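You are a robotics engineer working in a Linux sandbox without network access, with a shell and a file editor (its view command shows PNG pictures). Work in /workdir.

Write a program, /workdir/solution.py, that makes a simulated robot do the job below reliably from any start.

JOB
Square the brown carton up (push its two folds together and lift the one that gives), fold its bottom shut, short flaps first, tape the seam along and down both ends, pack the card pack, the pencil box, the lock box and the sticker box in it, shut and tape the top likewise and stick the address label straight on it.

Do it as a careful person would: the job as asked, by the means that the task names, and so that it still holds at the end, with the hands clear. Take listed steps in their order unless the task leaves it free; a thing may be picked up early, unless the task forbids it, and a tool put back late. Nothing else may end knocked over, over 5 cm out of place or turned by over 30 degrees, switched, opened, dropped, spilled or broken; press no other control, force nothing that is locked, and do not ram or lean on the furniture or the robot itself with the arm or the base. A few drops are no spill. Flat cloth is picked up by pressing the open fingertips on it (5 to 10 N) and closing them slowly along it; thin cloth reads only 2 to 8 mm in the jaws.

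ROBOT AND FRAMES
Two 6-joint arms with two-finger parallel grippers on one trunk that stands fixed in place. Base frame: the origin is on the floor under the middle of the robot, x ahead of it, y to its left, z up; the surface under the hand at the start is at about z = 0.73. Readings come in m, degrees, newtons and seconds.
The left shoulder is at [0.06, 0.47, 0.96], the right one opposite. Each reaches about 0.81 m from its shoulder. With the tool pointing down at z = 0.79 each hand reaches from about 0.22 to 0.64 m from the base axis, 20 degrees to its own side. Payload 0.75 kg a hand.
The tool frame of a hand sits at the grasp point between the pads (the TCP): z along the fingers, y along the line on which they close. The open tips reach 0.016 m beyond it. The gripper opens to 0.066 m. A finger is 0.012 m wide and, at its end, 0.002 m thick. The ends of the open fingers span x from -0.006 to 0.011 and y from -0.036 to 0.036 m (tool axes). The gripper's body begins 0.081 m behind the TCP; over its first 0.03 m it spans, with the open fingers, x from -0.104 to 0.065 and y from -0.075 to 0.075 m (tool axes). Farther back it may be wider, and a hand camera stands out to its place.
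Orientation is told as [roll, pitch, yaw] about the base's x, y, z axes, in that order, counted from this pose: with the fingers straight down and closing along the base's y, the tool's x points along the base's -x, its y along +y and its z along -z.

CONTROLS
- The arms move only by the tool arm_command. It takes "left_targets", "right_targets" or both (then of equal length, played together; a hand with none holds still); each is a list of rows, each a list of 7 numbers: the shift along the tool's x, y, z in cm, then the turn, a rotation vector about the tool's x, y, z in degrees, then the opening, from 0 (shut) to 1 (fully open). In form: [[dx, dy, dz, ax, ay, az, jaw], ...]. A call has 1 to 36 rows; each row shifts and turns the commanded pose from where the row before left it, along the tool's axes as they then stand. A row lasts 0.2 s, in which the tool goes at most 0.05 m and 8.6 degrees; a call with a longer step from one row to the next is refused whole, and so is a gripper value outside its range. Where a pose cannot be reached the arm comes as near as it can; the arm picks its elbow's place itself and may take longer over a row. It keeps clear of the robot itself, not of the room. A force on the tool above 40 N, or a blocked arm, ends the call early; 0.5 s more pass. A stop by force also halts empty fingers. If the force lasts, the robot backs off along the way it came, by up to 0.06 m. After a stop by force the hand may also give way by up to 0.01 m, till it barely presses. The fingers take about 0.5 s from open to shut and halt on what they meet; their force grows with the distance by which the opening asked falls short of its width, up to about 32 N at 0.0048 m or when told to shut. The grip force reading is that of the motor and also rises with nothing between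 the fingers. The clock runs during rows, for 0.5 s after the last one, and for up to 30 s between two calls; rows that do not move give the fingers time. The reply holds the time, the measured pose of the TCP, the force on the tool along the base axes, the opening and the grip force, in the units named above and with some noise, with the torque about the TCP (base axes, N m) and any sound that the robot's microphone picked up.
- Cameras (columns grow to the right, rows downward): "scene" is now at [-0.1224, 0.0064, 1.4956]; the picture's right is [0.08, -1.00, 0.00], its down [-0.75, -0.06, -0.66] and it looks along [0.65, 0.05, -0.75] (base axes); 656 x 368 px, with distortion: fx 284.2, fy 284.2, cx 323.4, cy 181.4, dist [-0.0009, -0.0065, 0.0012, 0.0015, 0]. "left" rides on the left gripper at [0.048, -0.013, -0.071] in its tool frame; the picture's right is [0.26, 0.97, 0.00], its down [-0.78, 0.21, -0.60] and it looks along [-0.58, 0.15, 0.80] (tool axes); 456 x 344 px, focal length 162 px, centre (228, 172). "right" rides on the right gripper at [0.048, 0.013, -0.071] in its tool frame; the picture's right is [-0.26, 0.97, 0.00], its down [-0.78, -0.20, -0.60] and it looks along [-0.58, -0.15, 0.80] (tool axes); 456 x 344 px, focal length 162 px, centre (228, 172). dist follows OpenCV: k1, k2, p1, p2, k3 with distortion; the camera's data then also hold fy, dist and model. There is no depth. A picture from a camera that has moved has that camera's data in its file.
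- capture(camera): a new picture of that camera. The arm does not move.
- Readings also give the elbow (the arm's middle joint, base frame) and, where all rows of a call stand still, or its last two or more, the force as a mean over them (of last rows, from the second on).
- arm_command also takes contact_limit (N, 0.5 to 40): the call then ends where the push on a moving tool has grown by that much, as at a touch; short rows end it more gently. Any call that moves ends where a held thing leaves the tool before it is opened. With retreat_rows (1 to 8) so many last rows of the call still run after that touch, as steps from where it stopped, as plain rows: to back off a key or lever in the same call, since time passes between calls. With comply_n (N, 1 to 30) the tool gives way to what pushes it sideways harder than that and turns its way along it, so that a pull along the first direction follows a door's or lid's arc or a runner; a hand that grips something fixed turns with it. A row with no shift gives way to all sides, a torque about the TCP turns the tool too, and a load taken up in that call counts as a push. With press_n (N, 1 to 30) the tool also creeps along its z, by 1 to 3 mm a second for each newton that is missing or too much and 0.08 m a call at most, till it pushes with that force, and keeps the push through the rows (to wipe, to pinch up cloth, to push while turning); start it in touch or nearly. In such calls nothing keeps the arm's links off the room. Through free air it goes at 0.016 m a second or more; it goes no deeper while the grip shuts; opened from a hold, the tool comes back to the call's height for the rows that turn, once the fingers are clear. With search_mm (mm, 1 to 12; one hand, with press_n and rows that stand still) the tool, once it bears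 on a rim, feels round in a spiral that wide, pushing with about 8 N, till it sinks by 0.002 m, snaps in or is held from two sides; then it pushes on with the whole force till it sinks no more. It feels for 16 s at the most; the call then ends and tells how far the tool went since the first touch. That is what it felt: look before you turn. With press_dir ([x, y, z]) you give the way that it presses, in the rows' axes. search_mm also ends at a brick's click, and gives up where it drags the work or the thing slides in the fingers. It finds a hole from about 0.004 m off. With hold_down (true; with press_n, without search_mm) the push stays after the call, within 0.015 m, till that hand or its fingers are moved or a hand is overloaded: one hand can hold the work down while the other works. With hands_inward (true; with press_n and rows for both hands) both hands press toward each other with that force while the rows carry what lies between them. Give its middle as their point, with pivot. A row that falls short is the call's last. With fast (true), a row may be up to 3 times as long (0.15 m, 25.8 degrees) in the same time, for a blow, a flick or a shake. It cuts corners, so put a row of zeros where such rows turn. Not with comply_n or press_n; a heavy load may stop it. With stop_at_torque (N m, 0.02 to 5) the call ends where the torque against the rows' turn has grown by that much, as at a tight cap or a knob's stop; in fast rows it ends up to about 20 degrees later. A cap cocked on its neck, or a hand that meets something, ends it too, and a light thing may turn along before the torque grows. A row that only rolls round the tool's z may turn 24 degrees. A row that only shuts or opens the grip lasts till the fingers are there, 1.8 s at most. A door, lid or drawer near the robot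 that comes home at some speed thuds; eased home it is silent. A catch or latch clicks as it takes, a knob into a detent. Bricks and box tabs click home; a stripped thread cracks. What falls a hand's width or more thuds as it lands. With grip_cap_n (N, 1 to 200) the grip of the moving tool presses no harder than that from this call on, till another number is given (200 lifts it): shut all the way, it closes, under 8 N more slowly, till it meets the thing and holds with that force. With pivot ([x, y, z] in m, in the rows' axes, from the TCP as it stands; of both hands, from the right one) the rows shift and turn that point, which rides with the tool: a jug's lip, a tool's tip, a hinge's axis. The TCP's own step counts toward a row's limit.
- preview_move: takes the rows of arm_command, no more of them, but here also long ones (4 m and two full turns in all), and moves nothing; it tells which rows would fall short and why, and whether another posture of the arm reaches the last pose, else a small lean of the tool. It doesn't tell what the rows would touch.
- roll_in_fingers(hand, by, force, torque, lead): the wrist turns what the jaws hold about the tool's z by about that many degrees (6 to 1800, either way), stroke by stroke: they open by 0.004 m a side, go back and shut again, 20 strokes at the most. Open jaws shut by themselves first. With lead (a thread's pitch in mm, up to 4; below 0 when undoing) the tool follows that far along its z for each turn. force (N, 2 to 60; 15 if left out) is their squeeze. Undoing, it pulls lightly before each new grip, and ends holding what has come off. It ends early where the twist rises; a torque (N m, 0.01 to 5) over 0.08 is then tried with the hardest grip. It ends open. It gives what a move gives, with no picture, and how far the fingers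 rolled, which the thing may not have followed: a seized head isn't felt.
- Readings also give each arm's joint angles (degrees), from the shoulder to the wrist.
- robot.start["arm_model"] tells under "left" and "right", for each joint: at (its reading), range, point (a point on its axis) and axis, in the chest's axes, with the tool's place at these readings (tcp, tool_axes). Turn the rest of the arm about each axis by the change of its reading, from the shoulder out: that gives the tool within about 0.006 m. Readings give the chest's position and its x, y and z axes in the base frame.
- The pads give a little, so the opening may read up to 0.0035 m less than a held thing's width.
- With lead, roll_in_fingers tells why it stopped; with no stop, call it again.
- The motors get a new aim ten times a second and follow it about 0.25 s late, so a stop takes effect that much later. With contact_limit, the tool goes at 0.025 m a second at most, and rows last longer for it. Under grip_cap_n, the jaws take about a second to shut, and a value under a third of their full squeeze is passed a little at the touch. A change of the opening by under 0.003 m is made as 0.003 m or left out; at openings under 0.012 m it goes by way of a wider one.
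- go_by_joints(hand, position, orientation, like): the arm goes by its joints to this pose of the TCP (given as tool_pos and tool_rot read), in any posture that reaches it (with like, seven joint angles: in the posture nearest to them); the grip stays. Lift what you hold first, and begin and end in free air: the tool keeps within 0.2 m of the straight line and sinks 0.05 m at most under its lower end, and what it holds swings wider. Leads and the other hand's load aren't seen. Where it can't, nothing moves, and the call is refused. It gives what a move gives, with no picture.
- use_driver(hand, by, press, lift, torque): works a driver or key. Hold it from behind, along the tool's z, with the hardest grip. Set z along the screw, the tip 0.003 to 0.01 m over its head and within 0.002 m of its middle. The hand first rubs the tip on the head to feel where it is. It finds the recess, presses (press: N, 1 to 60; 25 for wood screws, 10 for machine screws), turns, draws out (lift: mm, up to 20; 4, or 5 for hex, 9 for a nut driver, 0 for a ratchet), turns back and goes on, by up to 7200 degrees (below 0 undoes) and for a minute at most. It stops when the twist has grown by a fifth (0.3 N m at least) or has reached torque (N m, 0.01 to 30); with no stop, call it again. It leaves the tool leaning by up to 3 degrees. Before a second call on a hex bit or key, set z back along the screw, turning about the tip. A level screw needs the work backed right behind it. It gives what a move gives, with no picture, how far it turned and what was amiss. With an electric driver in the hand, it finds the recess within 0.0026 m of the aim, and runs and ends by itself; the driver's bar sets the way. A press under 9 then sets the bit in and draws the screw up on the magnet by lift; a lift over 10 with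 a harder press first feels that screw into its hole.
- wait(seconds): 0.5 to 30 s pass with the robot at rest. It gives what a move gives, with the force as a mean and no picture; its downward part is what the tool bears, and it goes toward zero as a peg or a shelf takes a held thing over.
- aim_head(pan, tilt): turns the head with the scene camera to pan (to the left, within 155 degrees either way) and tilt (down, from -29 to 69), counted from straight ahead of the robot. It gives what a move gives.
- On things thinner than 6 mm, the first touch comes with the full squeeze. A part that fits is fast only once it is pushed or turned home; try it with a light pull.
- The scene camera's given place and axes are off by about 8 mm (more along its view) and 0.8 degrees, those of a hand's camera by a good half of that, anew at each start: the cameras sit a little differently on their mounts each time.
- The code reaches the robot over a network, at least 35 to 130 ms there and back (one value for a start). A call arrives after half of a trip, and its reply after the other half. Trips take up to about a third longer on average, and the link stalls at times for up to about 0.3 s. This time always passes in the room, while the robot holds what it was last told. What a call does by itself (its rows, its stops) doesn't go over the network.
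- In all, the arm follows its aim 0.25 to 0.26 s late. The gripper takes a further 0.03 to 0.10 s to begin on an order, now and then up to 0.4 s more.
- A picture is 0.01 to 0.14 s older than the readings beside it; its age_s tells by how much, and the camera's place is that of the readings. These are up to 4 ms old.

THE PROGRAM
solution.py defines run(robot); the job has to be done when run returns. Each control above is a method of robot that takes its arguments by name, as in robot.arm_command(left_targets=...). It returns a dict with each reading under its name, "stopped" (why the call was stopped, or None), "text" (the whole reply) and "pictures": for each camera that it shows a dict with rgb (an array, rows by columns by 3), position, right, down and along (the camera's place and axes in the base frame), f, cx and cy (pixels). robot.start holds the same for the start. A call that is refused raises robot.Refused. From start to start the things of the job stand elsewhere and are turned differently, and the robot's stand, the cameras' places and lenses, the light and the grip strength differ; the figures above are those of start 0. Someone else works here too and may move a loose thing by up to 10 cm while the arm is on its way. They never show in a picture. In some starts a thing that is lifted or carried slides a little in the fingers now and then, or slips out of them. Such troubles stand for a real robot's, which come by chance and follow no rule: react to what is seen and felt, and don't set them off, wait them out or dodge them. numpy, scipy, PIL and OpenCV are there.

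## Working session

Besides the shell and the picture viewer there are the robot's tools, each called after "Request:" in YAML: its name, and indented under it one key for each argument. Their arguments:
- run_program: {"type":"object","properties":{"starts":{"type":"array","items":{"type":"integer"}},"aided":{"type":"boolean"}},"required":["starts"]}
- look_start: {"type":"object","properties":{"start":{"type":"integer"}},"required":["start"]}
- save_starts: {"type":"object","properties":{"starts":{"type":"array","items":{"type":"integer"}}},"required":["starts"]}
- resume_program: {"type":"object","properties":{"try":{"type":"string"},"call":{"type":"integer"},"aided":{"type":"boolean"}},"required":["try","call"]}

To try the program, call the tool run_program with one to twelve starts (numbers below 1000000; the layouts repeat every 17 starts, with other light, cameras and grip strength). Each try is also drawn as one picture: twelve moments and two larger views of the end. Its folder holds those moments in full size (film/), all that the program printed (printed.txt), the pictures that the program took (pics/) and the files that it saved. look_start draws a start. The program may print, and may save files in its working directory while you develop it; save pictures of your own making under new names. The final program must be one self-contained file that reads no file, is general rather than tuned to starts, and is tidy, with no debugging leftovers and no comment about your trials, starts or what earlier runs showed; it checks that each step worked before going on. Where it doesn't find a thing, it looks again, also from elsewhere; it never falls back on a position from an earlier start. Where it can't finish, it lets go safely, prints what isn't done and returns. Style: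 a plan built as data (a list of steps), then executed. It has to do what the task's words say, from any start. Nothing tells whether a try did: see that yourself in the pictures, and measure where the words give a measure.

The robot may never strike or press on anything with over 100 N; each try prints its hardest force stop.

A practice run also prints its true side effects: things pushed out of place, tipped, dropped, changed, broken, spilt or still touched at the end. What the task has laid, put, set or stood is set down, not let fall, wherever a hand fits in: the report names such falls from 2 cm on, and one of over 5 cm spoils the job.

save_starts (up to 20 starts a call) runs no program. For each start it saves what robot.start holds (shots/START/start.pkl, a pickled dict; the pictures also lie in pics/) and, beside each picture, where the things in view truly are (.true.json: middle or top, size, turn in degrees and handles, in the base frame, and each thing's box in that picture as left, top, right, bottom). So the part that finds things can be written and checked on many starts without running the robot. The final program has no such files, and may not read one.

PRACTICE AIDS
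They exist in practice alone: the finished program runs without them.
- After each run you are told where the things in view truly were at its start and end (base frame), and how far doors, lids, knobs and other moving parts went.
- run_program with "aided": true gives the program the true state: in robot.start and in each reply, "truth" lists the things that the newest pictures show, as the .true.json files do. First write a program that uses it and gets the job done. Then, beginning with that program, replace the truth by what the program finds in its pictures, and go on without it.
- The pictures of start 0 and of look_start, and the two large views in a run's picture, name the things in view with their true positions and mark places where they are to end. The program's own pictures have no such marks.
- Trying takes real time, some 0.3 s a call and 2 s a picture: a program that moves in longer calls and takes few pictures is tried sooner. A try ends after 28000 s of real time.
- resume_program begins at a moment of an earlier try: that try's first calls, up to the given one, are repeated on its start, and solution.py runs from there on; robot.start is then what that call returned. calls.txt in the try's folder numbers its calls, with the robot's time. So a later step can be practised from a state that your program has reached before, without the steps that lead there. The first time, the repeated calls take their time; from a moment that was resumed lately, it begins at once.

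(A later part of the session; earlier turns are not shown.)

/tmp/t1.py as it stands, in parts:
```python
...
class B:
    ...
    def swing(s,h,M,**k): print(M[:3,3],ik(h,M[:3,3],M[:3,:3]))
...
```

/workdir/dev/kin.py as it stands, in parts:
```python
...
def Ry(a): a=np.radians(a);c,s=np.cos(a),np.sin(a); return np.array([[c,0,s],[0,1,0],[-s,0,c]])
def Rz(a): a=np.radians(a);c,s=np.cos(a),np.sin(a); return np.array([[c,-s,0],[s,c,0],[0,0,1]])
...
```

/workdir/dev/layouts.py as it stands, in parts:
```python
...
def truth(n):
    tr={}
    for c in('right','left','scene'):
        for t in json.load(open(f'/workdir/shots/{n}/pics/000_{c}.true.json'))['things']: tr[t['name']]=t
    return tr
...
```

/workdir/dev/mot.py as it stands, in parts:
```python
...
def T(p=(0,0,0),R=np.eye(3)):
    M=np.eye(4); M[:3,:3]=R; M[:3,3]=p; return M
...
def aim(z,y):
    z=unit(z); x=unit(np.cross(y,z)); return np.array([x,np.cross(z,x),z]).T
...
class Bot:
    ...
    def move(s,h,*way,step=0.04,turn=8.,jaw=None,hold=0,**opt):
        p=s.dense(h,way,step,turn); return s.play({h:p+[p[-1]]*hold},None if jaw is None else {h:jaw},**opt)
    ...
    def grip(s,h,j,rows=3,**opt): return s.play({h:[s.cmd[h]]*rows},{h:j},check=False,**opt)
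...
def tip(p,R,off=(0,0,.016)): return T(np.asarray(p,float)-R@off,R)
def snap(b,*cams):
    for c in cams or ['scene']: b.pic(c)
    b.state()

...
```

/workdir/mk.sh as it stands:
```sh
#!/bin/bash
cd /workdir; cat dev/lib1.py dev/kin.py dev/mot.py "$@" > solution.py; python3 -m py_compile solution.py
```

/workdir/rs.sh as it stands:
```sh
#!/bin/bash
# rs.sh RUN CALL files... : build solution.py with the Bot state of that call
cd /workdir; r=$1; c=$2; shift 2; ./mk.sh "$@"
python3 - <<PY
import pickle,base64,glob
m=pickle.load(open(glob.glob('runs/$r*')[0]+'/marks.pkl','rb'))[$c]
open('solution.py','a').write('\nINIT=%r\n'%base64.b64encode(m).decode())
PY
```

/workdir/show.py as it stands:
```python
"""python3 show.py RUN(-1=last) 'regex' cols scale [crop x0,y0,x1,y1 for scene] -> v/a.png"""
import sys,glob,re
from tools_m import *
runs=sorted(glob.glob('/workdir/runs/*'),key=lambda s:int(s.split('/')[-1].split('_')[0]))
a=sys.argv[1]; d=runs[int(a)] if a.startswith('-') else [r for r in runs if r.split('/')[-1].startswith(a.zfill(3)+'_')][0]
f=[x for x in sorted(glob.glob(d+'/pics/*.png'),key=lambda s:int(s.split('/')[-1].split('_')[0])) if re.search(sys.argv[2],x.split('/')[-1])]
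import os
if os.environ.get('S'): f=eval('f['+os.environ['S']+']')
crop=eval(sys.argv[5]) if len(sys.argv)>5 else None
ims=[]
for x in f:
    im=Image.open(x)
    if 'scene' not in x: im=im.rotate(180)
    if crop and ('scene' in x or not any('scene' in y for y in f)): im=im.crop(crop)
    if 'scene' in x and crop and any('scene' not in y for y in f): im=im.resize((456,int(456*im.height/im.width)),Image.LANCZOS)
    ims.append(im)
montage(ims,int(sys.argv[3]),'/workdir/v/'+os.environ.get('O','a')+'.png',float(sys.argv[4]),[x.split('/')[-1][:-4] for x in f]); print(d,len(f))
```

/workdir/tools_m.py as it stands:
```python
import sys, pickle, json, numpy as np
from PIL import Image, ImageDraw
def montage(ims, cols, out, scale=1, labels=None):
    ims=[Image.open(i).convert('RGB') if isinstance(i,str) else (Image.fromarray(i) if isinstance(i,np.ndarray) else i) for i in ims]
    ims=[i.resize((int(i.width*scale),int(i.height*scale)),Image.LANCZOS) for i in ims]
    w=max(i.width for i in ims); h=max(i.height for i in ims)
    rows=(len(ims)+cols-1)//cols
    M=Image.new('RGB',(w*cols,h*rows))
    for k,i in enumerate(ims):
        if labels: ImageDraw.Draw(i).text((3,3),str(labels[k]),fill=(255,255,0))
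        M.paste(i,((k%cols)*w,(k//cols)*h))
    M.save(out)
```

View /workdir/v/b.png

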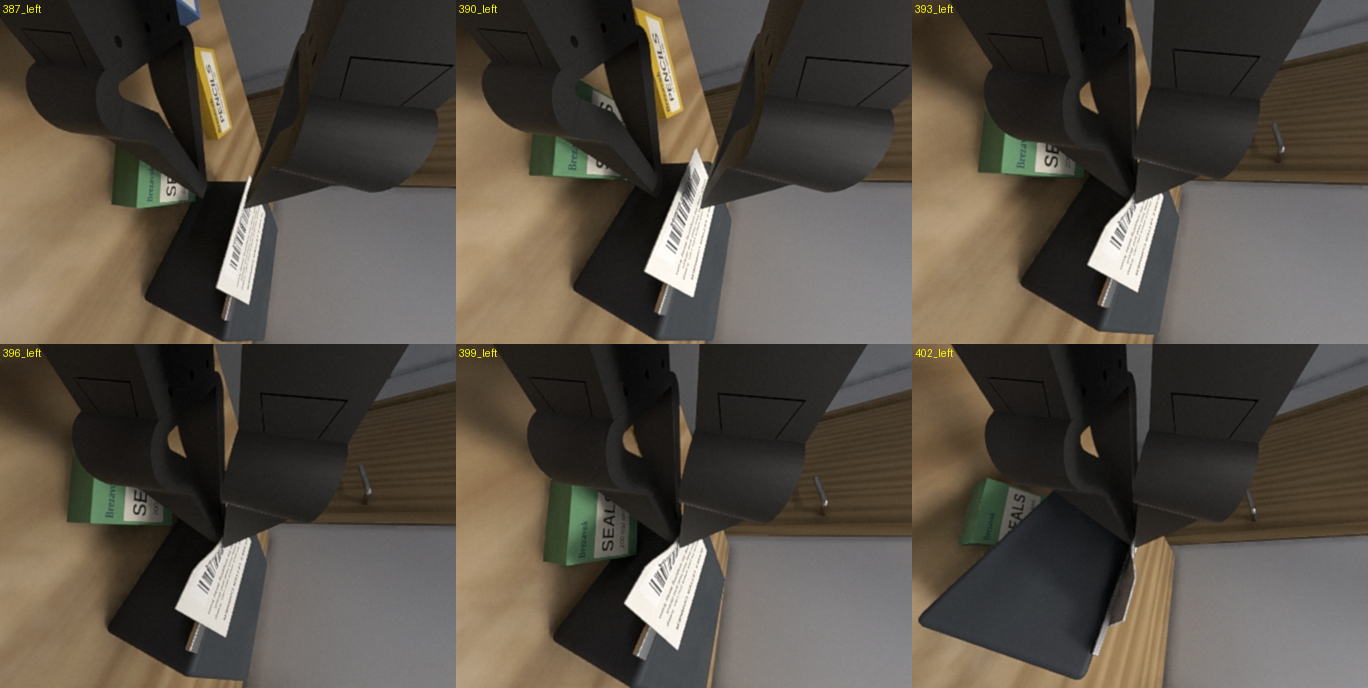

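View /workdir/v/a.png

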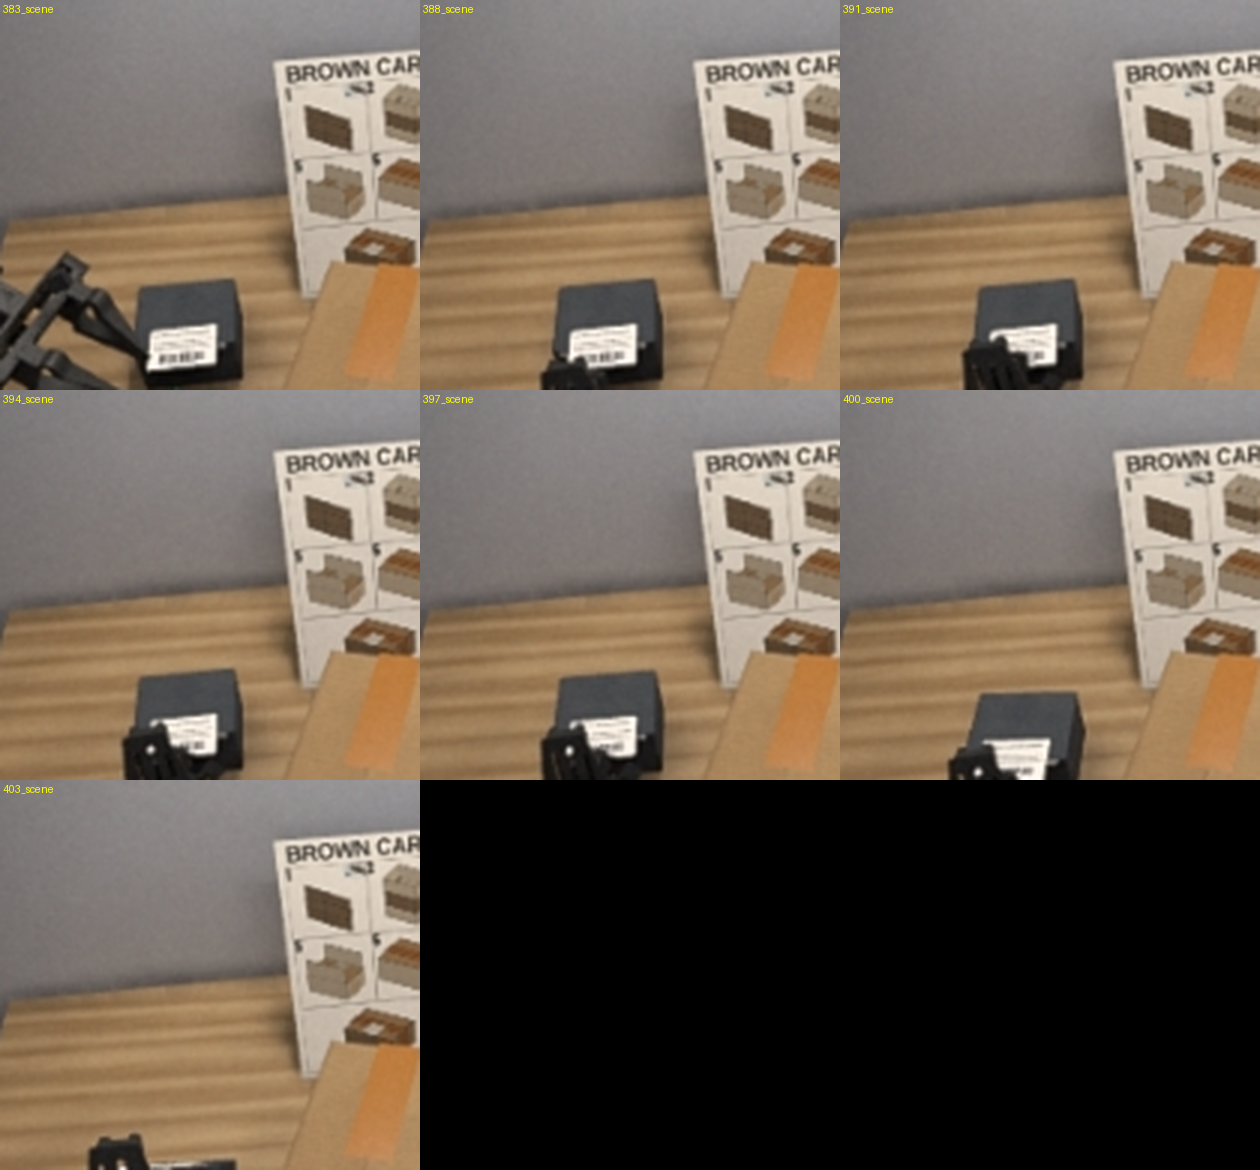

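```bash
cd /workdir
cat > dev/e37.py <<'E'
def body(b):
    def lab(*c):
        snap(b,*c); print('   ',{k:v for k,v in b.fresh.get('address label',{}).items() if k not in('name','box')},b.fresh.get('label feeder',{}).get('centre'),b.r.get('heard'))
    G=lambda p,yaw=0:Rz(yaw)@Ry(p)@aim(X,-Z)
    t=b.truth['address label']; L=T(t['centre'],Rz(t['yaw']+90))
    P=lambda x,z=0,p=12:L@tip([x,0,z],G(p))
    b.swing('left',P(-.09,.04),jaw=.3); b.move('left',P(-.045,.002),step=.012)
    b.move('left',P(-.02,.002),step=.008); lab('left'); b.grip('left',0); lab('left')
    A=lambda a,l=.014,x0=-.006:P(x0-l*np.cos(np.radians(a)),l*np.sin(np.radians(a)),max(a,12))
    b.move('left',*[A(a) for a in (20,30,40)],turn=5); lab('left')
    b.move('left',*[A(a) for a in (50,60,70)],turn=5); lab('left')
    for s in(.008,.016,.026,.04):
        b.move('left',A(70,.014+s,-.006+s),step=.003); lab('left')
    b.move('left',A(70,.09,.035),step=.005); lab('left','scene')
    print(b.r['text'])
E
./rs.sh 057 328 dev/e37.py
```

```text
(no output)
```

Request:
resume_program:
  try: "057_start12"
  call: 328
  aided: true

```text
start 12: the program ran to its end; ended at 471 s after 9 calls; force stops 0; side effects: parcel label is still touched; picture: runs/059_start12/film.png
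truly, at the start (base frame, m): card pack middle [0.282, 0.125, 0.742], turned -87.0 degrees; brown carton inside top [0.347, -0.075, 0.808], turned -90.0 degrees; pencil box middle [0.469, 0.301, 0.739], turned 163.0 degrees; lock box middle [0.365, 0.3, 0.746], turned 152.0 degrees; sticker box middle [0.468, 0.176, 0.744], turned 128.0 degrees; address label middle [0.53, 0.16, 0.806], turned -90.0 degrees; brown carton left bottom flap middle [0.307, -0.045, 0.738], turned to 0.0 degrees (shut 90.0, open 0.0); brown carton front bottom flap middle [0.303, -0.075, 0.732], turned to 0.0 degrees (shut 90.0, open 0.0); brown carton left wall middle [0.387, -0.045, 0.738], turned to 2.0 degrees (shut 90.0, open 0.0); brown carton back bottom flap middle [0.303, -0.225, 0.741], turned to 0.0 degrees (shut 90.0, open 0.0); brown carton back wall middle [0.387, -0.225, 0.741], turned to 178.0 degrees (shut 90.0, open 0.0); brown carton left top flap middle [0.467, -0.045, 0.738], turned to 0.0 degrees (shut 90.0, open 0.0); brown carton front top flap middle [0.471, -0.075, 0.732], turned to 0.0 degrees (shut 90.0, open 0.0); label feeder middle [0.583, 0.16, 0.767], turned -90.0 degrees; brown carton back top flap middle [0.471, -0.225, 0.741], turned to 0.0 degrees (shut 90.0, open 0.0)
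truly, at the end (base frame, m): brown carton middle [0.402, -0.134, 0.851], turned -19.0 degrees; card pack middle [0.281, 0.13, 0.742], turned -85.0 degrees; brown carton inside top [0.427, -0.062, 0.891], turned -19.0 degrees; pencil box middle [0.469, 0.301, 0.739], turned 163.0 degrees; lock box middle [0.365, 0.3, 0.746], turned 152.0 degrees; sticker box middle [0.471, 0.181, 0.744], turned 128.0 degrees; address label middle [0.53, 0.16, 0.812], turned -90.0 degrees; label feeder middle [0.583, 0.16, 0.767], turned -90.0 degrees; red tape gun middle [0.422, -0.459, 0.759], turned 11.0 degrees; brown carton back bottom flap middle [0.44, -0.025, 0.897], turned to 90.3 degrees (shut 90.0, open 0.0); brown carton left bottom flap middle [0.362, -0.039, 0.893], turned to 90.0 degrees (shut 90.0, open 0.0); brown carton left wall middle [0.326, -0.026, 0.851], turned to 90.1 degrees (shut 90.0, open 0.0); brown carton left top flap middle [0.326, -0.026, 0.772], turned to -1.2 degrees (shut 90.0, open 0.0); brown carton right top flap middle [0.528, -0.096, 0.772], turned to 0.0 degrees (shut 90.0, open 0.0); brown carton front bottom flap middle [0.415, -0.098, 0.897], turned to 89.9 degrees (shut 90.0, open 0.0); brown carton front top flap middle [0.403, -0.134, 0.768], turned to 0.7 degrees (shut 90.0, open 0.0)
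truly, parts that move: brown carton left bottom flap turns from 90 (shut) to 0 (open) degrees: 0 at the start, 0 to 90 on the way, 90 at the end; brown carton front bottom flap turns from 90 (shut) to 0 (open) degrees: 0 at the start, 0 to 89.9 on the way, 89.9 at the end; brown carton left wall turns from 90 (shut) to 0 (open) degrees: 2 at the start, 2 to 90.1 on the way, 90.1 at the end; brown carton back bottom flap turns from 90 (shut) to 0 (open) degrees: 0 at the start, 0 to 90.3 on the way, 90.3 at the end; brown carton back wall turns from 90 (shut) to 0 (open) degrees: 178 at the start, 89.9 to 178 on the way, 89.9 at the end; brown carton left top flap turns from 90 (shut) to 0 (open) degrees: 0 at the start, -1.2 to 0 on the way, -1.2 at the end; brown carton front top flap turns from 90 (shut) to 0 (open) degrees: 0 at the start, 0 to 0.7 on the way, 0.7 at the end; brown carton back top flap turns from 90 (shut) to 0 (open) degrees: 0 at the start, 0 to 1.2 on the way, 1.2 at the end
dy
    b.move('left',*[A(a) for a in (50,60,70)],turn=5); lab('left')
    ~~~~~~^^^^^^^^^^^^^^^^^^^^^^^^^^^^^^^^^^^^^^^^^^^
  File "solution.py", line 144, in move
    p=s.dense(h,way,step,turn); return s.play({h:p+[p[-1]]*hold},None if jaw is None else {h:jaw},**opt)
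                                       ~~~~~~^^^^^^^^^^^^^^^^^^^^^^^^^^^^^^^^^^^^^^^^^^^^^^^^^^^^^^^^^^^
  File "solution.py", line 109, in play
    if m<0: raise Unreachable(f'{h} {tag} row {i}/{n} {M[:3,3]} {q2} {m:.1f}')
            ^^^^^^^^^^^^^^^^^^^^^^^^^^^^^^^^^^^^^^^^^^^^^^^^^^^^^^^^^^^^^^^^^^
<run_path>.Unreachable: left  row 1/6 [0.505 0.16  0.829] [  44.419   33.415   97.222  -57.89    32.082 -179.631] -4.6
real 20
```

```bash
cd /workdir; cat runs/059*/printed.txt | cut -c1-200 | grep -v TRUE | head -12; sed -i 's/aim(X,-Z)/aim(X,Z)/' dev/e37.py; ./rs.sh 057 328 dev/e37.py
```

```text
#330 464s  l at 431,158,853 err 7,-2,3 F 1,-1,1 gap 20.0 q 61,37,117,-111,67,-113
#331 466s  l at 472,157,812 err 2,-3,0 F -2,3,4 gap 20.0 q 56,46,110,-117,65,-112
#332 467s  l at 496,156,810 err 1,-4,-1 F -2,3,4 gap 20.0 q 53,47,106,-119,63,-113
    {'centre': [0.53, 0.16, 0.806], 'size': [0.076, 0.06, 0.0], 'yaw': -90.0, 'tilt': 0, 'foot_top_z': [0.805, 0.806]} [0.583, 0.16, 0.767] None
#334 469s  l at 496,155,817 err 1,-5,6 F -12,8,12 gap 0.7 q 53,47,106,-119,64,-114
    {'centre': [0.53, 0.16, 0.807], 'size': [0.076, 0.06, 0.0], 'yaw': -90.0, 'tilt': 0, 'foot_top_z': [0.805, 0.81]} [0.583, 0.16, 0.767] None
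#336 471s  l at 504,163,827 err 3,3,2 F -10,10,10 gap 0.7 q 47,35,102,-85,36,-152
    {'centre': [0.53, 0.16, 0.812], 'size': [0.076, 0.06, 0.0], 'yaw': -90.0, 'tilt': 0, 'foot_top_z': [0.805, 0.819]} [0.583, 0.16, 0.767] None
Traceback (most recent call last):
  File "solution.py", line 181, in run
    try: body(b)
         ~~~~^^^
```

Request:
resume_program:
  try: "057_start12"
  call: 328
  aided: true

```text
start 12: the program ran to its end; ended at 480 s after 22 calls; force stops 0; side effects: none; picture: runs/060_start12/film.png
truly, at the start (base frame, m): card pack middle [0.282, 0.125, 0.742], turned -87.0 degrees; brown carton inside top [0.347, -0.075, 0.808], turned -90.0 degrees; pencil box middle [0.469, 0.301, 0.739], turned 163.0 degrees; lock box middle [0.365, 0.3, 0.746], turned 152.0 degrees; sticker box middle [0.468, 0.176, 0.744], turned 128.0 degrees; address label middle [0.53, 0.16, 0.806], turned -90.0 degrees; brown carton left bottom flap middle [0.307, -0.045, 0.738], turned to 0.0 degrees (shut 90.0, open 0.0); brown carton front bottom flap middle [0.303, -0.075, 0.732], turned to 0.0 degrees (shut 90.0, open 0.0); brown carton left wall middle [0.387, -0.045, 0.738], turned to 2.0 degrees (shut 90.0, open 0.0); brown carton back bottom flap middle [0.303, -0.225, 0.741], turned to 0.0 degrees (shut 90.0, open 0.0); brown carton back wall middle [0.387, -0.225, 0.741], turned to 178.0 degrees (shut 90.0, open 0.0); brown carton left top flap middle [0.467, -0.045, 0.738], turned to 0.0 degrees (shut 90.0, open 0.0); brown carton front top flap middle [0.471, -0.075, 0.732], turned to 0.0 degrees (shut 90.0, open 0.0); label feeder middle [0.583, 0.16, 0.767], turned -90.0 degrees; brown carton back top flap middle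 [0.471, -0.225, 0.741], turned to 0.0 degrees (shut 90.0, open 0.0)
truly, at the end (base frame, m): brown carton middle [0.402, -0.134, 0.851], turned -19.0 degrees; card pack middle [0.281, 0.13, 0.742], turned -85.0 degrees; brown carton inside top [0.427, -0.062, 0.891], turned -19.0 degrees; pencil box middle [0.469, 0.301, 0.739], turned 163.0 degrees; lock box middle [0.365, 0.3, 0.746], turned 152.0 degrees; sticker box middle [0.471, 0.181, 0.744], turned 128.0 degrees; address label middle [0.531, 0.157, 0.805], turned -88.0 degrees; label feeder middle [0.584, 0.158, 0.767], turned -88.0 degrees; red tape gun middle [0.422, -0.459, 0.759], turned 11.0 degrees; brown carton back wall middle [0.452, 0.011, 0.851], turned to 89.9 degrees (shut 90.0, open 0.0); brown carton back bottom flap middle [0.44, -0.025, 0.897], turned to 90.3 degrees (shut 90.0, open 0.0); brown carton back top flap middle [0.452, 0.011, 0.768], turned to 1.2 degrees (shut 90.0, open 0.0); brown carton left bottom flap middle [0.362, -0.039, 0.893], turned to 90.0 degrees (shut 90.0, open 0.0); brown carton left wall middle [0.326, -0.026, 0.851], turned to 90.1 degrees (shut 90.0, open 0.0); brown carton front bottom flap middle [0.415, -0.098, 0.897], turned to 89.9 degrees (shut 90.0, open 0.0); brown carton right top flap middle [0.528, -0.096, 0.772], turned to 0.0 degrees (shut 90.0, open 0.0)
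truly, parts that move: brown carton left bottom flap turns from 90 (shut) to 0 (open) degrees: 0 at the start, 0 to 90 on the way, 90 at the end; brown carton front bottom flap turns from 90 (shut) to 0 (open) degrees: 0 at the start, 0 to 89.9 on the way, 89.9 at the end; brown carton left wall turns from 90 (shut) to 0 (open) degrees: 2 at the start, 2 to 90.1 on the way, 90.1 at the end; brown carton back bottom flap turns from 90 (shut) to 0 (open) degrees: 0 at the start, 0 to 90.3 on the way, 90.3 at the end; brown carton back wall turns from 90 (shut) to 0 (open) degrees: 178 at the start, 89.9 to 178 on the way, 89.9 at the end; brown carton left top flap turns from 90 (shut) to 0 (open) degrees: 0 at the start, -1.2 to 0 on the way, -1.2 at the end; brown carton front top flap turns from 90 (shut) to 0 (open) degrees: 0 at the start, 0 to 0 on the way, 0 at the end; brown carton back top flap turns from 90 (shut) to 0 (open) degrees: 0 at the start, 0 to 1.2 on the way, 1.2 at the end
t_ft_force: [8.0, -6.0, -1.5]
left_moment: [-0.02, -0.08, 0.0]
left_finger_gap: 0.0
left_grip_force: 21.8
left_joint angles: [37.5, 35.2, 0.0, 71.2, -14.5, 59.3, -46.4]
left_elbow: [0.236, 0.3349, 1.171]
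right_tool_pos: [0.3826, -0.5004, 0.8976]
right_tool_rot: [-2.1, 35.5, -171.1]
right_ft_force: [0.6, 0.0, -1.1]
right_moment: [-0.04, 0.01, -0.08]
right_finger_gap: 0.0659
right_grip_force: 0.0
right_joint angles: [-14.9, -11.6, 0.0, 144.9, 48.6, 20.9, 113.4]
right_elbow: [0.0581, -0.47, 1.266]
left joints allow a turn about the tool's z of: [120.0, -220.0]
chest position: [0.0, -0.0, 0.96]
chest axes: [[1.0, 0.0, 0.0], [0.0, 1.0, 0.0], [0.0, 0.0, 1.0]]
head pan, tilt: [-8.0, 50.1]
real 51
```

```bash
cd /workdir; cat runs/060*/printed.txt | cut -c1-200 | grep -v TRUE | head -32; python3 show.py -1 'left' 3 1
```

```text
#329 461s  l at 431,156,851 err 6,-4,2 F 0,0,2 gap 20.0 q 61,38,116,-111,67,66
#330 462s  l at 471,158,810 err 2,-2,-1 F -2,3,3 gap 20.0 q 55,46,110,-117,65,68
#331 464s  l at 495,156,810 err 0,-4,-1 F -2,3,4 gap 20.0 q 53,47,106,-119,63,67
    {'centre': [0.53, 0.16, 0.806], 'size': [0.076, 0.06, 0.0], 'yaw': -90.0, 'tilt': 0, 'foot_top_z': [0.805, 0.806]} [0.583, 0.16, 0.767] None
#333 465s  l at 494,155,813 err -0,-5,1 F -12,6,8 gap 3.0 q 53,47,106,-119,64,67
    {'centre': [0.53, 0.16, 0.804], 'size': [0.076, 0.06, 0.0], 'yaw': -90.0, 'tilt': 0, 'foot_top_z': [0.802, 0.806]} [0.583, 0.16, 0.767] None
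#335 467s  l at 503,163,828 err 2,3,3 F -14,11,13 gap 0.4 q 47,34,102,-84,36,28
    {'centre': [0.53, 0.16, 0.812], 'size': [0.076, 0.06, 0.0], 'yaw': -90.0, 'tilt': 0, 'foot_top_z': [0.805, 0.819]} [0.583, 0.16, 0.767] None
#337 469s  l at 513,168,831 err -0,8,-4 F -14,12,6 gap 0.4 q 38,38,81,-17,48,-41
    {'centre': [0.53, 0.16, 0.815], 'size': [0.076, 0.06, 0.0], 'yaw': -90.0, 'tilt': 0, 'foot_top_z': [0.805, 0.825]} [0.583, 0.16, 0.767] None
#339 471s  l at 514,166,830 err -5,6,-11 F -12,9,-2 gap 0.4 q 38,38,79,-16,50,-43
    {'centre': [0.53, 0.16, 0.815], 'size': [0.076, 0.06, 0.0], 'yaw': -90.0, 'tilt': 0, 'foot_top_z': [0.805, 0.825]} [0.583, 0.16, 0.767] None
#341 472s  l at 514,164,832 err -10,4,-17 F -15,10,-4 gap 0.4 q 38,39,78,-15,52,-44
    {'centre': [0.53, 0.16, 0.815], 'size': [0.076, 0.06, 0.0], 'yaw': -90.0, 'tilt': 0, 'foot_top_z': [0.805, 0.825]} [0.583, 0.16, 0.767] None
#343 474s  l at 518,159,840 err -13,-1,-18 F -14,9,-5 gap 0.4 q 38,39,75,-14,54,-45
    {'centre': [0.534, 0.158, 0.82], 'size': [0.076, 0.06, 0.0], 'yaw': -89.0, 'tilt': 3, 'foot_top_z': [0.809, 0.831]} [0.585, 0.159, 0.771] None
#345 476s  l at 528,156,855 err -12,-4,-17 F -13,8,-5 gap 0.4 q 38,40,72,-14,56,-46
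    {'centre': [0.542, 0.157, 0.829], 'size': [0.076, 0.06, 0.0], 'yaw': -88.0, 'tilt': 8, 'foot_top_z': [0.816, 0.842]} [0.589, 0.158, 0.776] None
   STOP stopped in row 2 (left hand): the held thing left the tool; the commanded pose is now the 
#348 480s  l at 531,162,898 err 2,3,-8 F 8,-6,-2 gap 0.0 q 38,35,71,-14,59,-46
    {'centre': [0.531, 0.157, 0.805], 'size': [0.076, 0.06, 0.0], 'yaw': -88.0, 'tilt': 0, 'foot_top_z': [0.805, 0.806]} [0.584, 0.158, 0.767] None
t: 479.5
left_tool_pos: [0.5307, 0.1625, 0.8978]
left_tool_rot: [19.5, 0.7, -89.6]
left_ft_force: [8.0, -6.0, -1.5]
left_moment: [-0.02, -0.08, 0.0]
left_finger_gap: 0.0
left_grip_force: 21.8
left_joint angles: [37.5, 35.2, 0.0, 71.2, -14.5, 59.3, -46.4]
left_elbow: [0.236, 0.3349, 1.171]
right_tool_pos: [0.3826, -0.5004, 0.8976]
right_tool_rot: [-2.1, 35.5, -171.1]
/workdir/runs/060_start12 9
```

View /workdir/v/a.png

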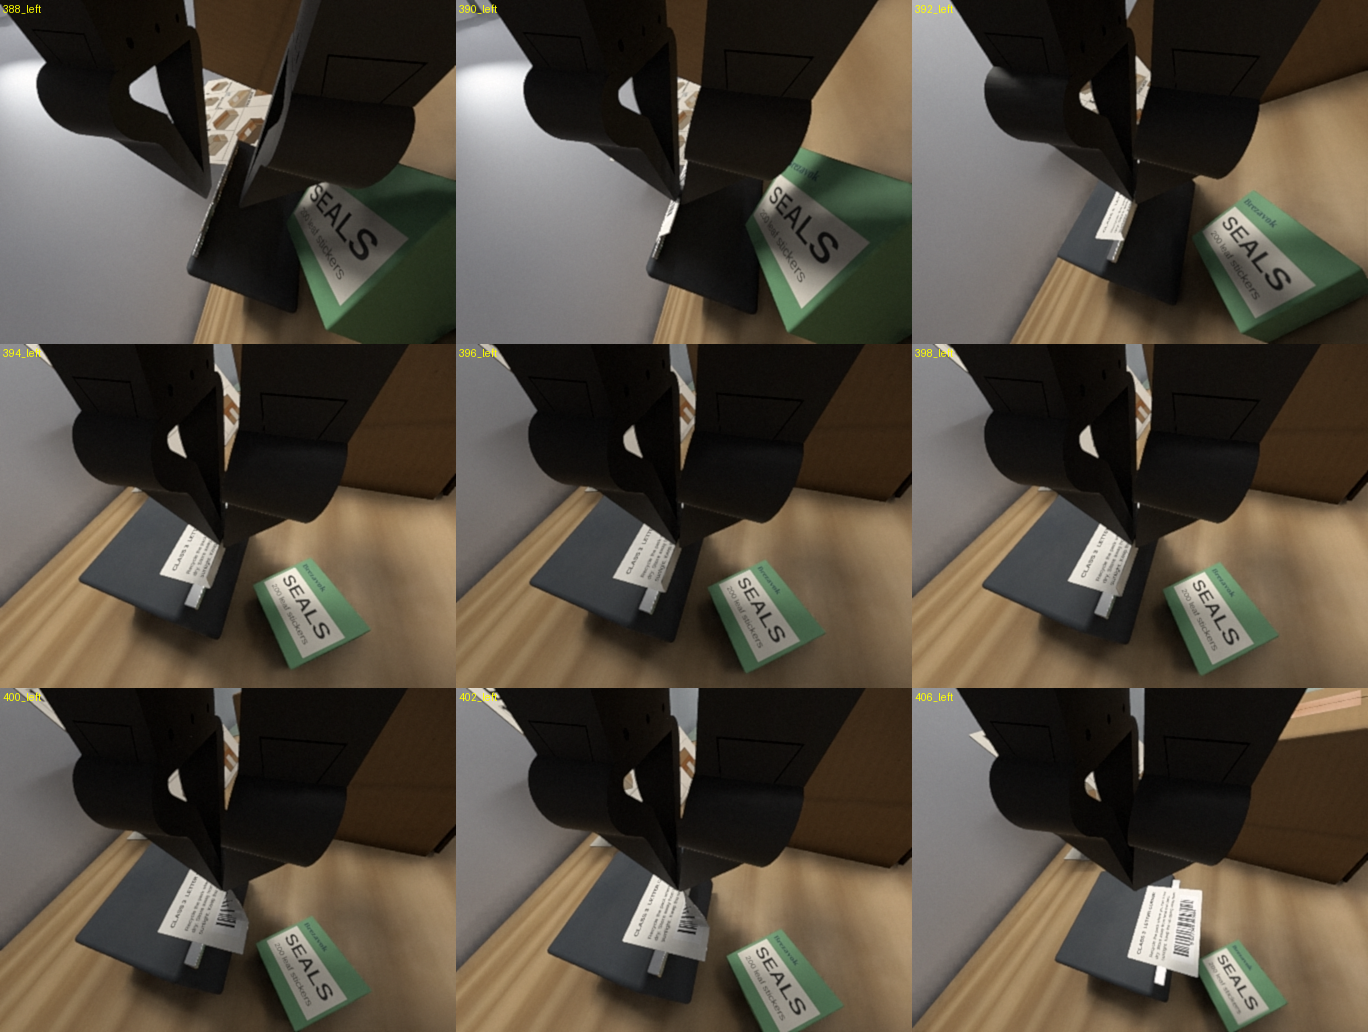

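```bash
cd /workdir; cat > dev/e37.py <<'E'
def body(b):
    def lab(*c):
        snap(b,*c); print('   ',{k:v for k,v in b.fresh.get('address label',{}).items() if k not in('name','box')},b.fresh.get('label feeder',{}).get('centre'),b.r.get('heard'))
    G=lambda p,yaw=0:Rz(yaw)@Ry(p)@aim(X,Z)
    t=b.truth['address label']; L=T(t['centre'],Rz(t['yaw']+90))
    P=lambda x,z=0,p=12,y=.032:L@tip([x,y,z],G(p))
    b.swing('left',P(-.09,.04),jaw=.3); b.move('left',P(-.045,.008),step=.012)
    b.move('left',P(-.024,.008),step=.008); lab('left'); b.grip('left',0,grip_cap_n=10); lab('left')
    for x,y,z,p in((-.022,.032,.016,20),(-.018,.030,.025,30),(-.012,.026,.035,40),(-.005,.02,.045,50),(0,.012,.055,50),(.005,.005,.07,50),(.01,0,.10,50)):
        b.move('left',P(x,z,p,y),step=.003,turn=4); lab('left')
    lab('scene')
E
./rs.sh 057 328 dev/e37.py
```

```text
(no output)
```

Request:
resume_program:
  try: "057_start12"
  call: 328
  aided: true

```text
start 12: the program ran to its end; ended at 480 s after 21 calls; force stops 0; side effects: none; picture: runs/061_start12/film.png
truly, at the start (base frame, m): card pack middle [0.282, 0.125, 0.742], turned -87.0 degrees; brown carton inside top [0.347, -0.075, 0.808], turned -90.0 degrees; pencil box middle [0.469, 0.301, 0.739], turned 163.0 degrees; lock box middle [0.365, 0.3, 0.746], turned 152.0 degrees; sticker box middle [0.468, 0.176, 0.744], turned 128.0 degrees; address label middle [0.53, 0.16, 0.806], turned -90.0 degrees; brown carton left bottom flap middle [0.307, -0.045, 0.738], turned to 0.0 degrees (shut 90.0, open 0.0); brown carton front bottom flap middle [0.303, -0.075, 0.732], turned to 0.0 degrees (shut 90.0, open 0.0); brown carton left wall middle [0.387, -0.045, 0.738], turned to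 2.0 degrees (shut 90.0, open 0.0); brown carton back bottom flap middle [0.303, -0.225, 0.741], turned to 0.0 degrees (shut 90.0, open 0.0); brown carton back wall middle [0.387, -0.225, 0.741], turned to 178.0 degrees (shut 90.0, open 0.0); brown carton left top flap middle [0.467, -0.045, 0.738], turned to 0.0 degrees (shut 90.0, open 0.0); brown carton front top flap middle [0.471, -0.075, 0.732], turned to 0.0 degrees (shut 90.0, open 0.0); label feeder middle [0.583, 0.16, 0.767], turned -90.0 degrees; brown carton back top flap middle [0.471, -0.225, 0.741], turned to 0.0 degrees (shut 90.0, open 0.0)
truly, at the end (base frame, m): brown carton middle [0.402, -0.134, 0.851], turned -19.0 degrees; card pack middle [0.281, 0.13, 0.742], turned -85.0 degrees; brown carton inside top [0.427, -0.062, 0.891], turned -19.0 degrees; pencil box middle [0.469, 0.301, 0.739], turned 163.0 degrees; lock box middle [0.365, 0.3, 0.746], turned 152.0 degrees; sticker box middle [0.471, 0.181, 0.744], turned 128.0 degrees; address label middle [0.53, 0.16, 0.805], turned -90.0 degrees; label feeder middle [0.583, 0.16, 0.767], turned -90.0 degrees; red tape gun middle [0.422, -0.459, 0.759], turned 11.0 degrees; brown carton back wall middle [0.452, 0.011, 0.851], turned to 89.9 degrees (shut 90.0, open 0.0); brown carton back bottom flap middle [0.44, -0.025, 0.897], turned to 90.3 degrees (shut 90.0, open 0.0); brown carton back top flap middle [0.452, 0.011, 0.768], turned to 1.2 degrees (shut 90.0, open 0.0); brown carton left bottom flap middle [0.362, -0.039, 0.893], turned to 90.0 degrees (shut 90.0, open 0.0); brown carton left wall middle [0.326, -0.026, 0.851], turned to 90.1 degrees (shut 90.0, open 0.0); brown carton front bottom flap middle [0.415, -0.098, 0.897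], turned to 89.9 degrees (shut 90.0, open 0.0); brown carton right top flap middle [0.528, -0.096, 0.772], turned to 0.0 degrees (shut 90.0, open 0.0)
truly, parts that move: brown carton left bottom flap turns from 90 (shut) to 0 (open) degrees: 0 at the start, 0 to 90 on the way, 90 at the end; brown carton front bottom flap turns from 90 (shut) to 0 (open) degrees: 0 at the start, 0 to 89.9 on the way, 89.9 at the end; brown carton left wall turns from 90 (shut) to 0 (open) degrees: 2 at the start, 2 to 90.1 on the way, 90.1 at the end; brown carton back bottom flap turns from 90 (shut) to 0 (open) degrees: 0 at the start, 0 to 90.3 on the way, 90.3 at the end; brown carton back wall turns from 90 (shut) to 0 (open) degrees: 178 at the start, 89.9 to 178 on the way, 89.9 at the end; brown carton left top flap turns from 90 (shut) to 0 (open) degrees: 0 at the start, -1.2 to 0 on the way, -1.2 at the end; brown carton front top flap turns from 90 (shut) to 0 (open) degrees: 0 at the start, 0 to 0 on the way, 0 at the end; brown carton back top flap turns from 90 (shut) to 0 (open) degrees: 0 at the start, 0 to 1.2 on the way, 1.2 at the end
.06, 0.0], 'yaw': -90.0, 'tilt': 0, 'foot_top_z': [0.805, 0.806]} [0.583, 0.16, 0.767] None
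#347 480s  l at 530,161,902 err -0,1,-17 F -0,0,-4 gap 0.0 q 42,29,88,-41,41,-21
   TRUE  BBF=90 FBF=90 LBF=90 LW=90 carton[0.402, -0.134, 0.851] y-19.0 t90 inside[0.427, -0.062, 0.891] y-19.0 t
    {'centre': [0.53, 0.16, 0.805], 'size': [0.076, 0.06, 0.0], 'yaw': -90.0, 'tilt': 0, 'foot_top_z': [0.805, 0.806]} [0.583, 0.16, 0.767] None
   TRUE  BBF=90 FBF=90 LBF=90 LW=90 carton[0.402, -0.134, 0.851] y-19.0 t90 inside[0.427, -0.062, 0.891] y-19.0 t
    {'centre': [0.53, 0.16, 0.805], 'size': [0.076, 0.06, 0.0], 'yaw': -90.0, 'tilt': 0, 'foot_top_z': [0.805, 0.806]} [0.583, 0.16, 0.767] None
real 34
```

```bash
cd /workdir; cat runs/061*/printed.txt | cut -c1-200 | grep -v TRUE | head -32; python3 show.py -1 'left' 3 1
```

```text
#329 461s  l at 430,189,851 err 5,-3,2 F 1,-1,2 gap 20.0 q 58,35,123,-115,68,70
#330 462s  l at 471,189,817 err 1,-3,-0 F -2,3,3 gap 20.0 q 52,43,116,-122,66,72
#331 464s  l at 492,188,818 err 1,-5,0 F -2,3,4 gap 20.0 q 50,44,113,-123,64,71
    {'centre': [0.53, 0.16, 0.806], 'size': [0.076, 0.06, 0.0], 'yaw': -90.0, 'tilt': 0, 'foot_top_z': [0.805, 0.806]} [0.583, 0.16, 0.767] None
#333 466s  l at 492,187,817 err 2,-5,-0 F -2,2,3 gap 0.0 q 50,44,113,-123,64,70
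    {'centre': [0.53, 0.16, 0.806], 'size': [0.076, 0.06, 0.0], 'yaw': -90.0, 'tilt': 0, 'foot_top_z': [0.805, 0.806]} [0.583, 0.16, 0.767] None
#335 468s  l at 493,188,817 err 0,-4,-11 F 0,-2,-5 gap 0.0 q 49,40,113,-118,54,64
    {'centre': [0.53, 0.16, 0.808], 'size': [0.076, 0.06, 0.0], 'yaw': -90.0, 'tilt': 0, 'foot_top_z': [0.805, 0.81]} [0.583, 0.16, 0.767] None
#337 469s  l at 495,189,826 err -3,-1,-13 F -2,0,-3 gap 0.0 q 47,34,112,-106,41,50
    {'centre': [0.53, 0.16, 0.811], 'size': [0.076, 0.06, 0.0], 'yaw': -90.0, 'tilt': 0, 'foot_top_z': [0.805, 0.817]} [0.583, 0.16, 0.767] None
#339 471s  l at 502,184,838 err -3,-2,-14 F -1,-0,-4 gap 0.0 q 45,31,106,-84,33,26
    {'centre': [0.53, 0.16, 0.814], 'size': [0.076, 0.06, 0.0], 'yaw': -90.0, 'tilt': 0, 'foot_top_z': [0.805, 0.823]} [0.583, 0.16, 0.767] None
#341 473s  l at 511,177,849 err -4,-3,-14 F -1,1,-3 gap 0.0 q 42,30,98,-52,33,-8
    {'centre': [0.53, 0.16, 0.805], 'size': [0.076, 0.06, 0.0], 'yaw': -90.0, 'tilt': 0, 'foot_top_z': [0.805, 0.806]} [0.583, 0.16, 0.767] None
#343 475s  l at 519,171,862 err -1,-1,-11 F -2,2,-2 gap 0.0 q 42,30,94,-49,35,-12
    {'centre': [0.53, 0.16, 0.805], 'size': [0.076, 0.06, 0.0], 'yaw': -90.0, 'tilt': 0, 'foot_top_z': [0.805, 0.806]} [0.583, 0.16, 0.767] None
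#345 477s  l at 524,166,874 err -0,2,-14 F -2,2,-3 gap 0.0 q 42,30,92,-46,37,-15
    {'centre': [0.53, 0.16, 0.805], 'size': [0.076, 0.06, 0.0], 'yaw': -90.0, 'tilt': 0, 'foot_top_z': [0.805, 0.806]} [0.583, 0.16, 0.767] None
#347 480s  l at 530,161,902 err -0,1,-17 F -0,0,-4 gap 0.0 q 42,29,88,-41,41,-21
    {'centre': [0.53, 0.16, 0.805], 'size': [0.076, 0.06, 0.0], 'yaw': -90.0, 'tilt': 0, 'foot_top_z': [0.805, 0.806]} [0.583, 0.16, 0.767] None
    {'centre': [0.53, 0.16, 0.805], 'size': [0.076, 0.06, 0.0], 'yaw': -90.0, 'tilt': 0, 'foot_top_z': [0.805, 0.806]} [0.583, 0.16, 0.767] None
real 34                                                                                                                                                                                                 
/workdir/runs/061_start12 9
```

View /workdir/v/a.png

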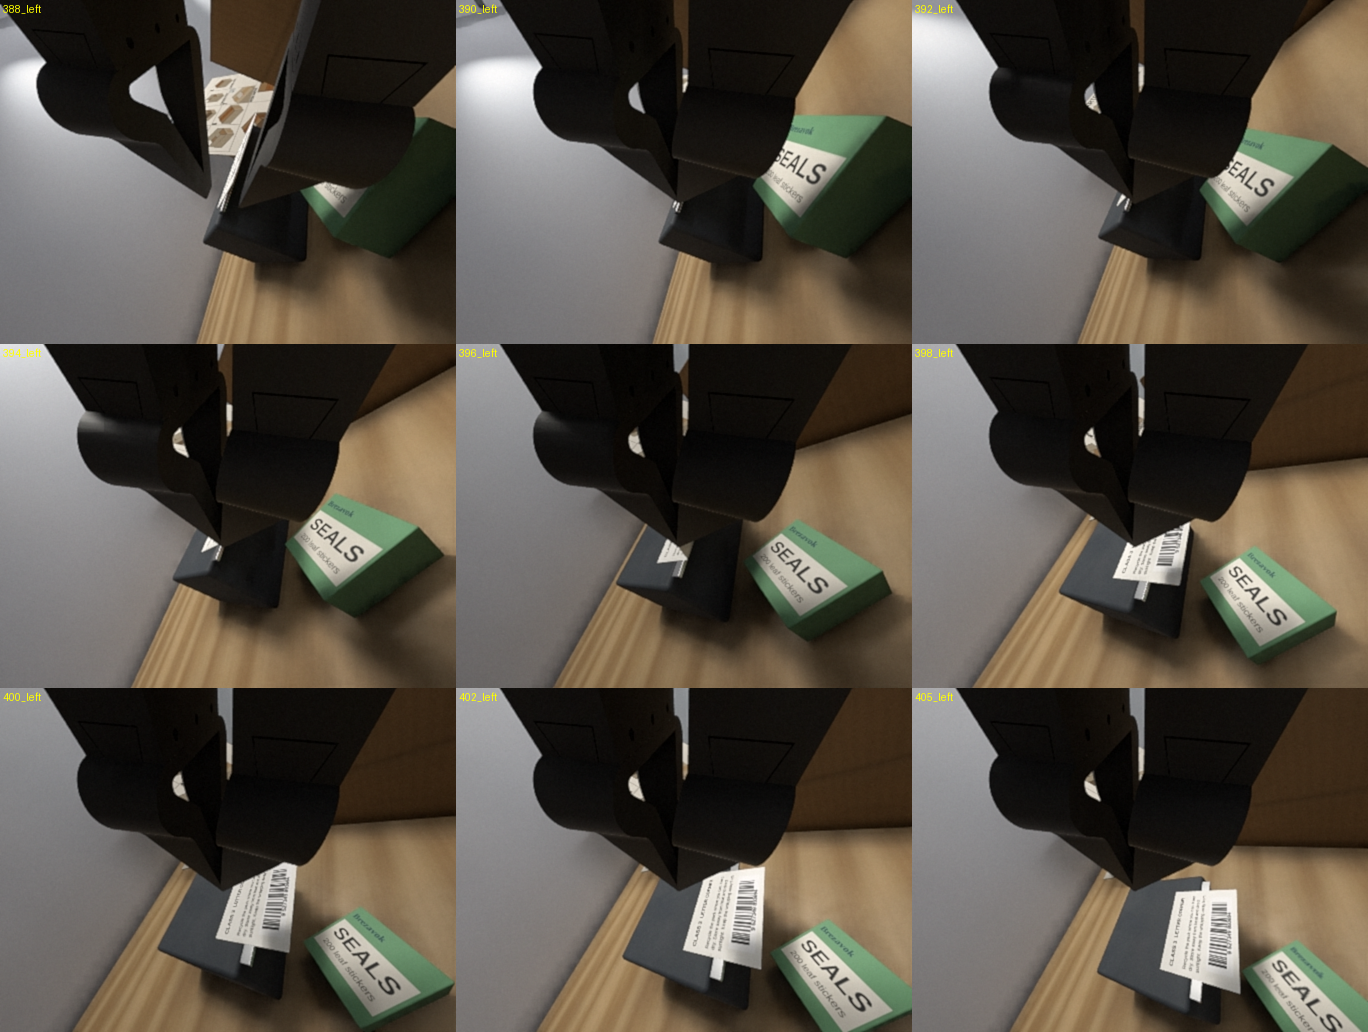

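```bash
cd /workdir; cat > dev/e37.py <<'E'
def body(b):
    def lab(*c):
        snap(b,*c); print('   ',{k:v for k,v in b.fresh.get('address label',{}).items() if k not in('name','box','size')},b.fresh.get('label feeder',{}).get('centre'),b.r.get('heard'),b.r['left_moment'])
    G=lambda p,yaw=0:Rz(yaw)@Ry(p)@aim(X,Z)
    t=b.truth['address label']; L=T(t['centre'],Rz(t['yaw']+90))
    P=lambda x,z=0,p=12,y=-.026:L@tip([x,y,z],G(p))
    b.swing('left',P(-.09,.05,20,0),jaw=.3); b.move('left',P(-.045,.011),step=.012)
    b.move('left',P(-.017,.011),step=.008); lab('left'); b.grip('left',0,grip_cap_n=200); lab('left')
    for x,y,z,p in((-.014,-.026,.022,25),(-.008,-.024,.030,40),(0,-.020,.038,55),(.008,-.014,.046,65),(.016,-.008,.055,70),(.024,0,.065,70),(.03,0,.09,70)):
        b.move('left',P(x,z,p,y),step=.003,turn=4); lab('left')
    lab('scene')
E
./rs.sh 057 328 dev/e37.py
```

```text
(no output)
```

Request:
resume_program:
  try: "057_start12"
  call: 328
  aided: true

```text
start 12: the program ran to its end; ended at 480 s after 21 calls; force stops 0; side effects: parcel label is still touched; picture: runs/062_start12/film.png
truly, at the start (base frame, m): card pack middle [0.282, 0.125, 0.742], turned -87.0 degrees; brown carton inside top [0.347, -0.075, 0.808], turned -90.0 degrees; pencil box middle [0.469, 0.301, 0.739], turned 163.0 degrees; lock box middle [0.365, 0.3, 0.746], turned 152.0 degrees; sticker box middle [0.468, 0.176, 0.744], turned 128.0 degrees; address label middle [0.53, 0.16, 0.806], turned -90.0 degrees; brown carton left bottom flap middle [0.307, -0.045, 0.738], turned to 0.0 degrees (shut 90.0, open 0.0); brown carton front bottom flap middle [0.303, -0.075, 0.732], turned to 0.0 degrees (shut 90.0, open 0.0); brown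 carton left wall middle [0.387, -0.045, 0.738], turned to 2.0 degrees (shut 90.0, open 0.0); brown carton back bottom flap middle [0.303, -0.225, 0.741], turned to 0.0 degrees (shut 90.0, open 0.0); brown carton back wall middle [0.387, -0.225, 0.741], turned to 178.0 degrees (shut 90.0, open 0.0); brown carton left top flap middle [0.467, -0.045, 0.738], turned to 0.0 degrees (shut 90.0, open 0.0); brown carton front top flap middle [0.471, -0.075, 0.732], turned to 0.0 degrees (shut 90.0, open 0.0); label feeder middle [0.583, 0.16, 0.767], turned -90.0 degrees; brown carton back top flap middle [0.471, -0.225, 0.741], turned to 0.0 degrees (shut 90.0, open 0.0)
truly, at the end (base frame, m): brown carton middle [0.427, -0.16, 0.851], turned -23.0 degrees; card pack middle [0.281, 0.13, 0.742], turned -85.0 degrees; brown carton inside top [0.457, -0.09, 0.891], turned -23.0 degrees; pencil box middle [0.469, 0.301, 0.739], turned 163.0 degrees; lock box middle [0.365, 0.3, 0.746], turned 152.0 degrees; sticker box middle [0.471, 0.181, 0.744], turned 128.0 degrees; address label middle [0.566, 0.171, 0.872], turned -89.0 degrees; label feeder middle [0.583, 0.16, 0.767], turned -90.0 degrees; red tape gun middle [0.422, -0.459, 0.759], turned 11.0 degrees; brown carton back wall middle [0.487, -0.019, 0.851], turned to 89.9 degrees (shut 90.0, open 0.0); brown carton back bottom flap middle [0.472, -0.054, 0.897], turned to 90.3 degrees (shut 90.0, open 0.0); brown carton back top flap middle [0.486, -0.019, 0.768], turned to 0.9 degrees (shut 90.0, open 0.0); brown carton left bottom flap middle [0.393, -0.062, 0.893], turned to 90.0 degrees (shut 90.0, open 0.0); brown carton left wall middle [0.358, -0.047, 0.851], turned to 90.1 degrees (shut 90.0, open 0.0);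 brown carton right wall middle [0.555, -0.131, 0.851], turned to 90.1 degrees (shut 90.0, open 0.0); brown carton front bottom flap middle [0.442, -0.125, 0.897], turned to 89.9 degrees (shut 90.0, open 0.0)
truly, parts that move: brown carton left bottom flap turns from 90 (shut) to 0 (open) degrees: 0 at the start, 0 to 90 on the way, 90 at the end; brown carton front bottom flap turns from 90 (shut) to 0 (open) degrees: 0 at the start, 0 to 89.9 on the way, 89.9 at the end; brown carton left wall turns from 90 (shut) to 0 (open) degrees: 2 at the start, 2 to 90.1 on the way, 90.1 at the end; brown carton back bottom flap turns from 90 (shut) to 0 (open) degrees: 0 at the start, 0 to 90.3 on the way, 90.3 at the end; brown carton back wall turns from 90 (shut) to 0 (open) degrees: 178 at the start, 89.9 to 178 on the way, 89.9 at the end; brown carton left top flap turns from 90 (shut) to 0 (open) degrees: 0 at the start, -1.2 to 0 on the way, -1.2 at the end; brown carton front top flap turns from 90 (shut) to 0 (open) degrees: 0 at the start, 0 to 0 on the way, 0 at the end; brown carton back top flap turns from 90 (shut) to 0 (open) degrees: 0 at the start, 0 to 1.2 on the way, 0.9 at the end
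'yaw': -89.0, 'tilt': 40, 'foot_top_z': [0.825, 0.878]} [0.583, 0.16, 0.767] None [-0.03, -0.08, 0.07]
#347 480s  l at 552,157,899 err -2,-3,-12 F -4,2,-2 gap 0.4 q 36,40,63,-12,63,-49
   TRUE  BBF=90 FBF=90 LBF=90 LW=90 carton[0.427, -0.16, 0.851] y-23.0 t90 inside[0.457, -0.09, 0.891] y-23.0 t
    {'centre': [0.566, 0.171, 0.872], 'yaw': -89.0, 'tilt': 41, 'foot_top_z': [0.846, 0.898]} [0.583, 0.16, 0.767] None [-0.01, -0.06, 0.07]
   TRUE  BBF=90 FBF=90 LBF=90 LW=90 carton[0.427, -0.16, 0.851] y-23.0 t90 inside[0.457, -0.09, 0.891] y-23.0 t
    {'centre': [0.566, 0.171, 0.872], 'yaw': -89.0, 'tilt': 41, 'foot_top_z': [0.846, 0.899]} [0.583, 0.16, 0.767] None [-0.01, -0.06, 0.07]
real 47
```

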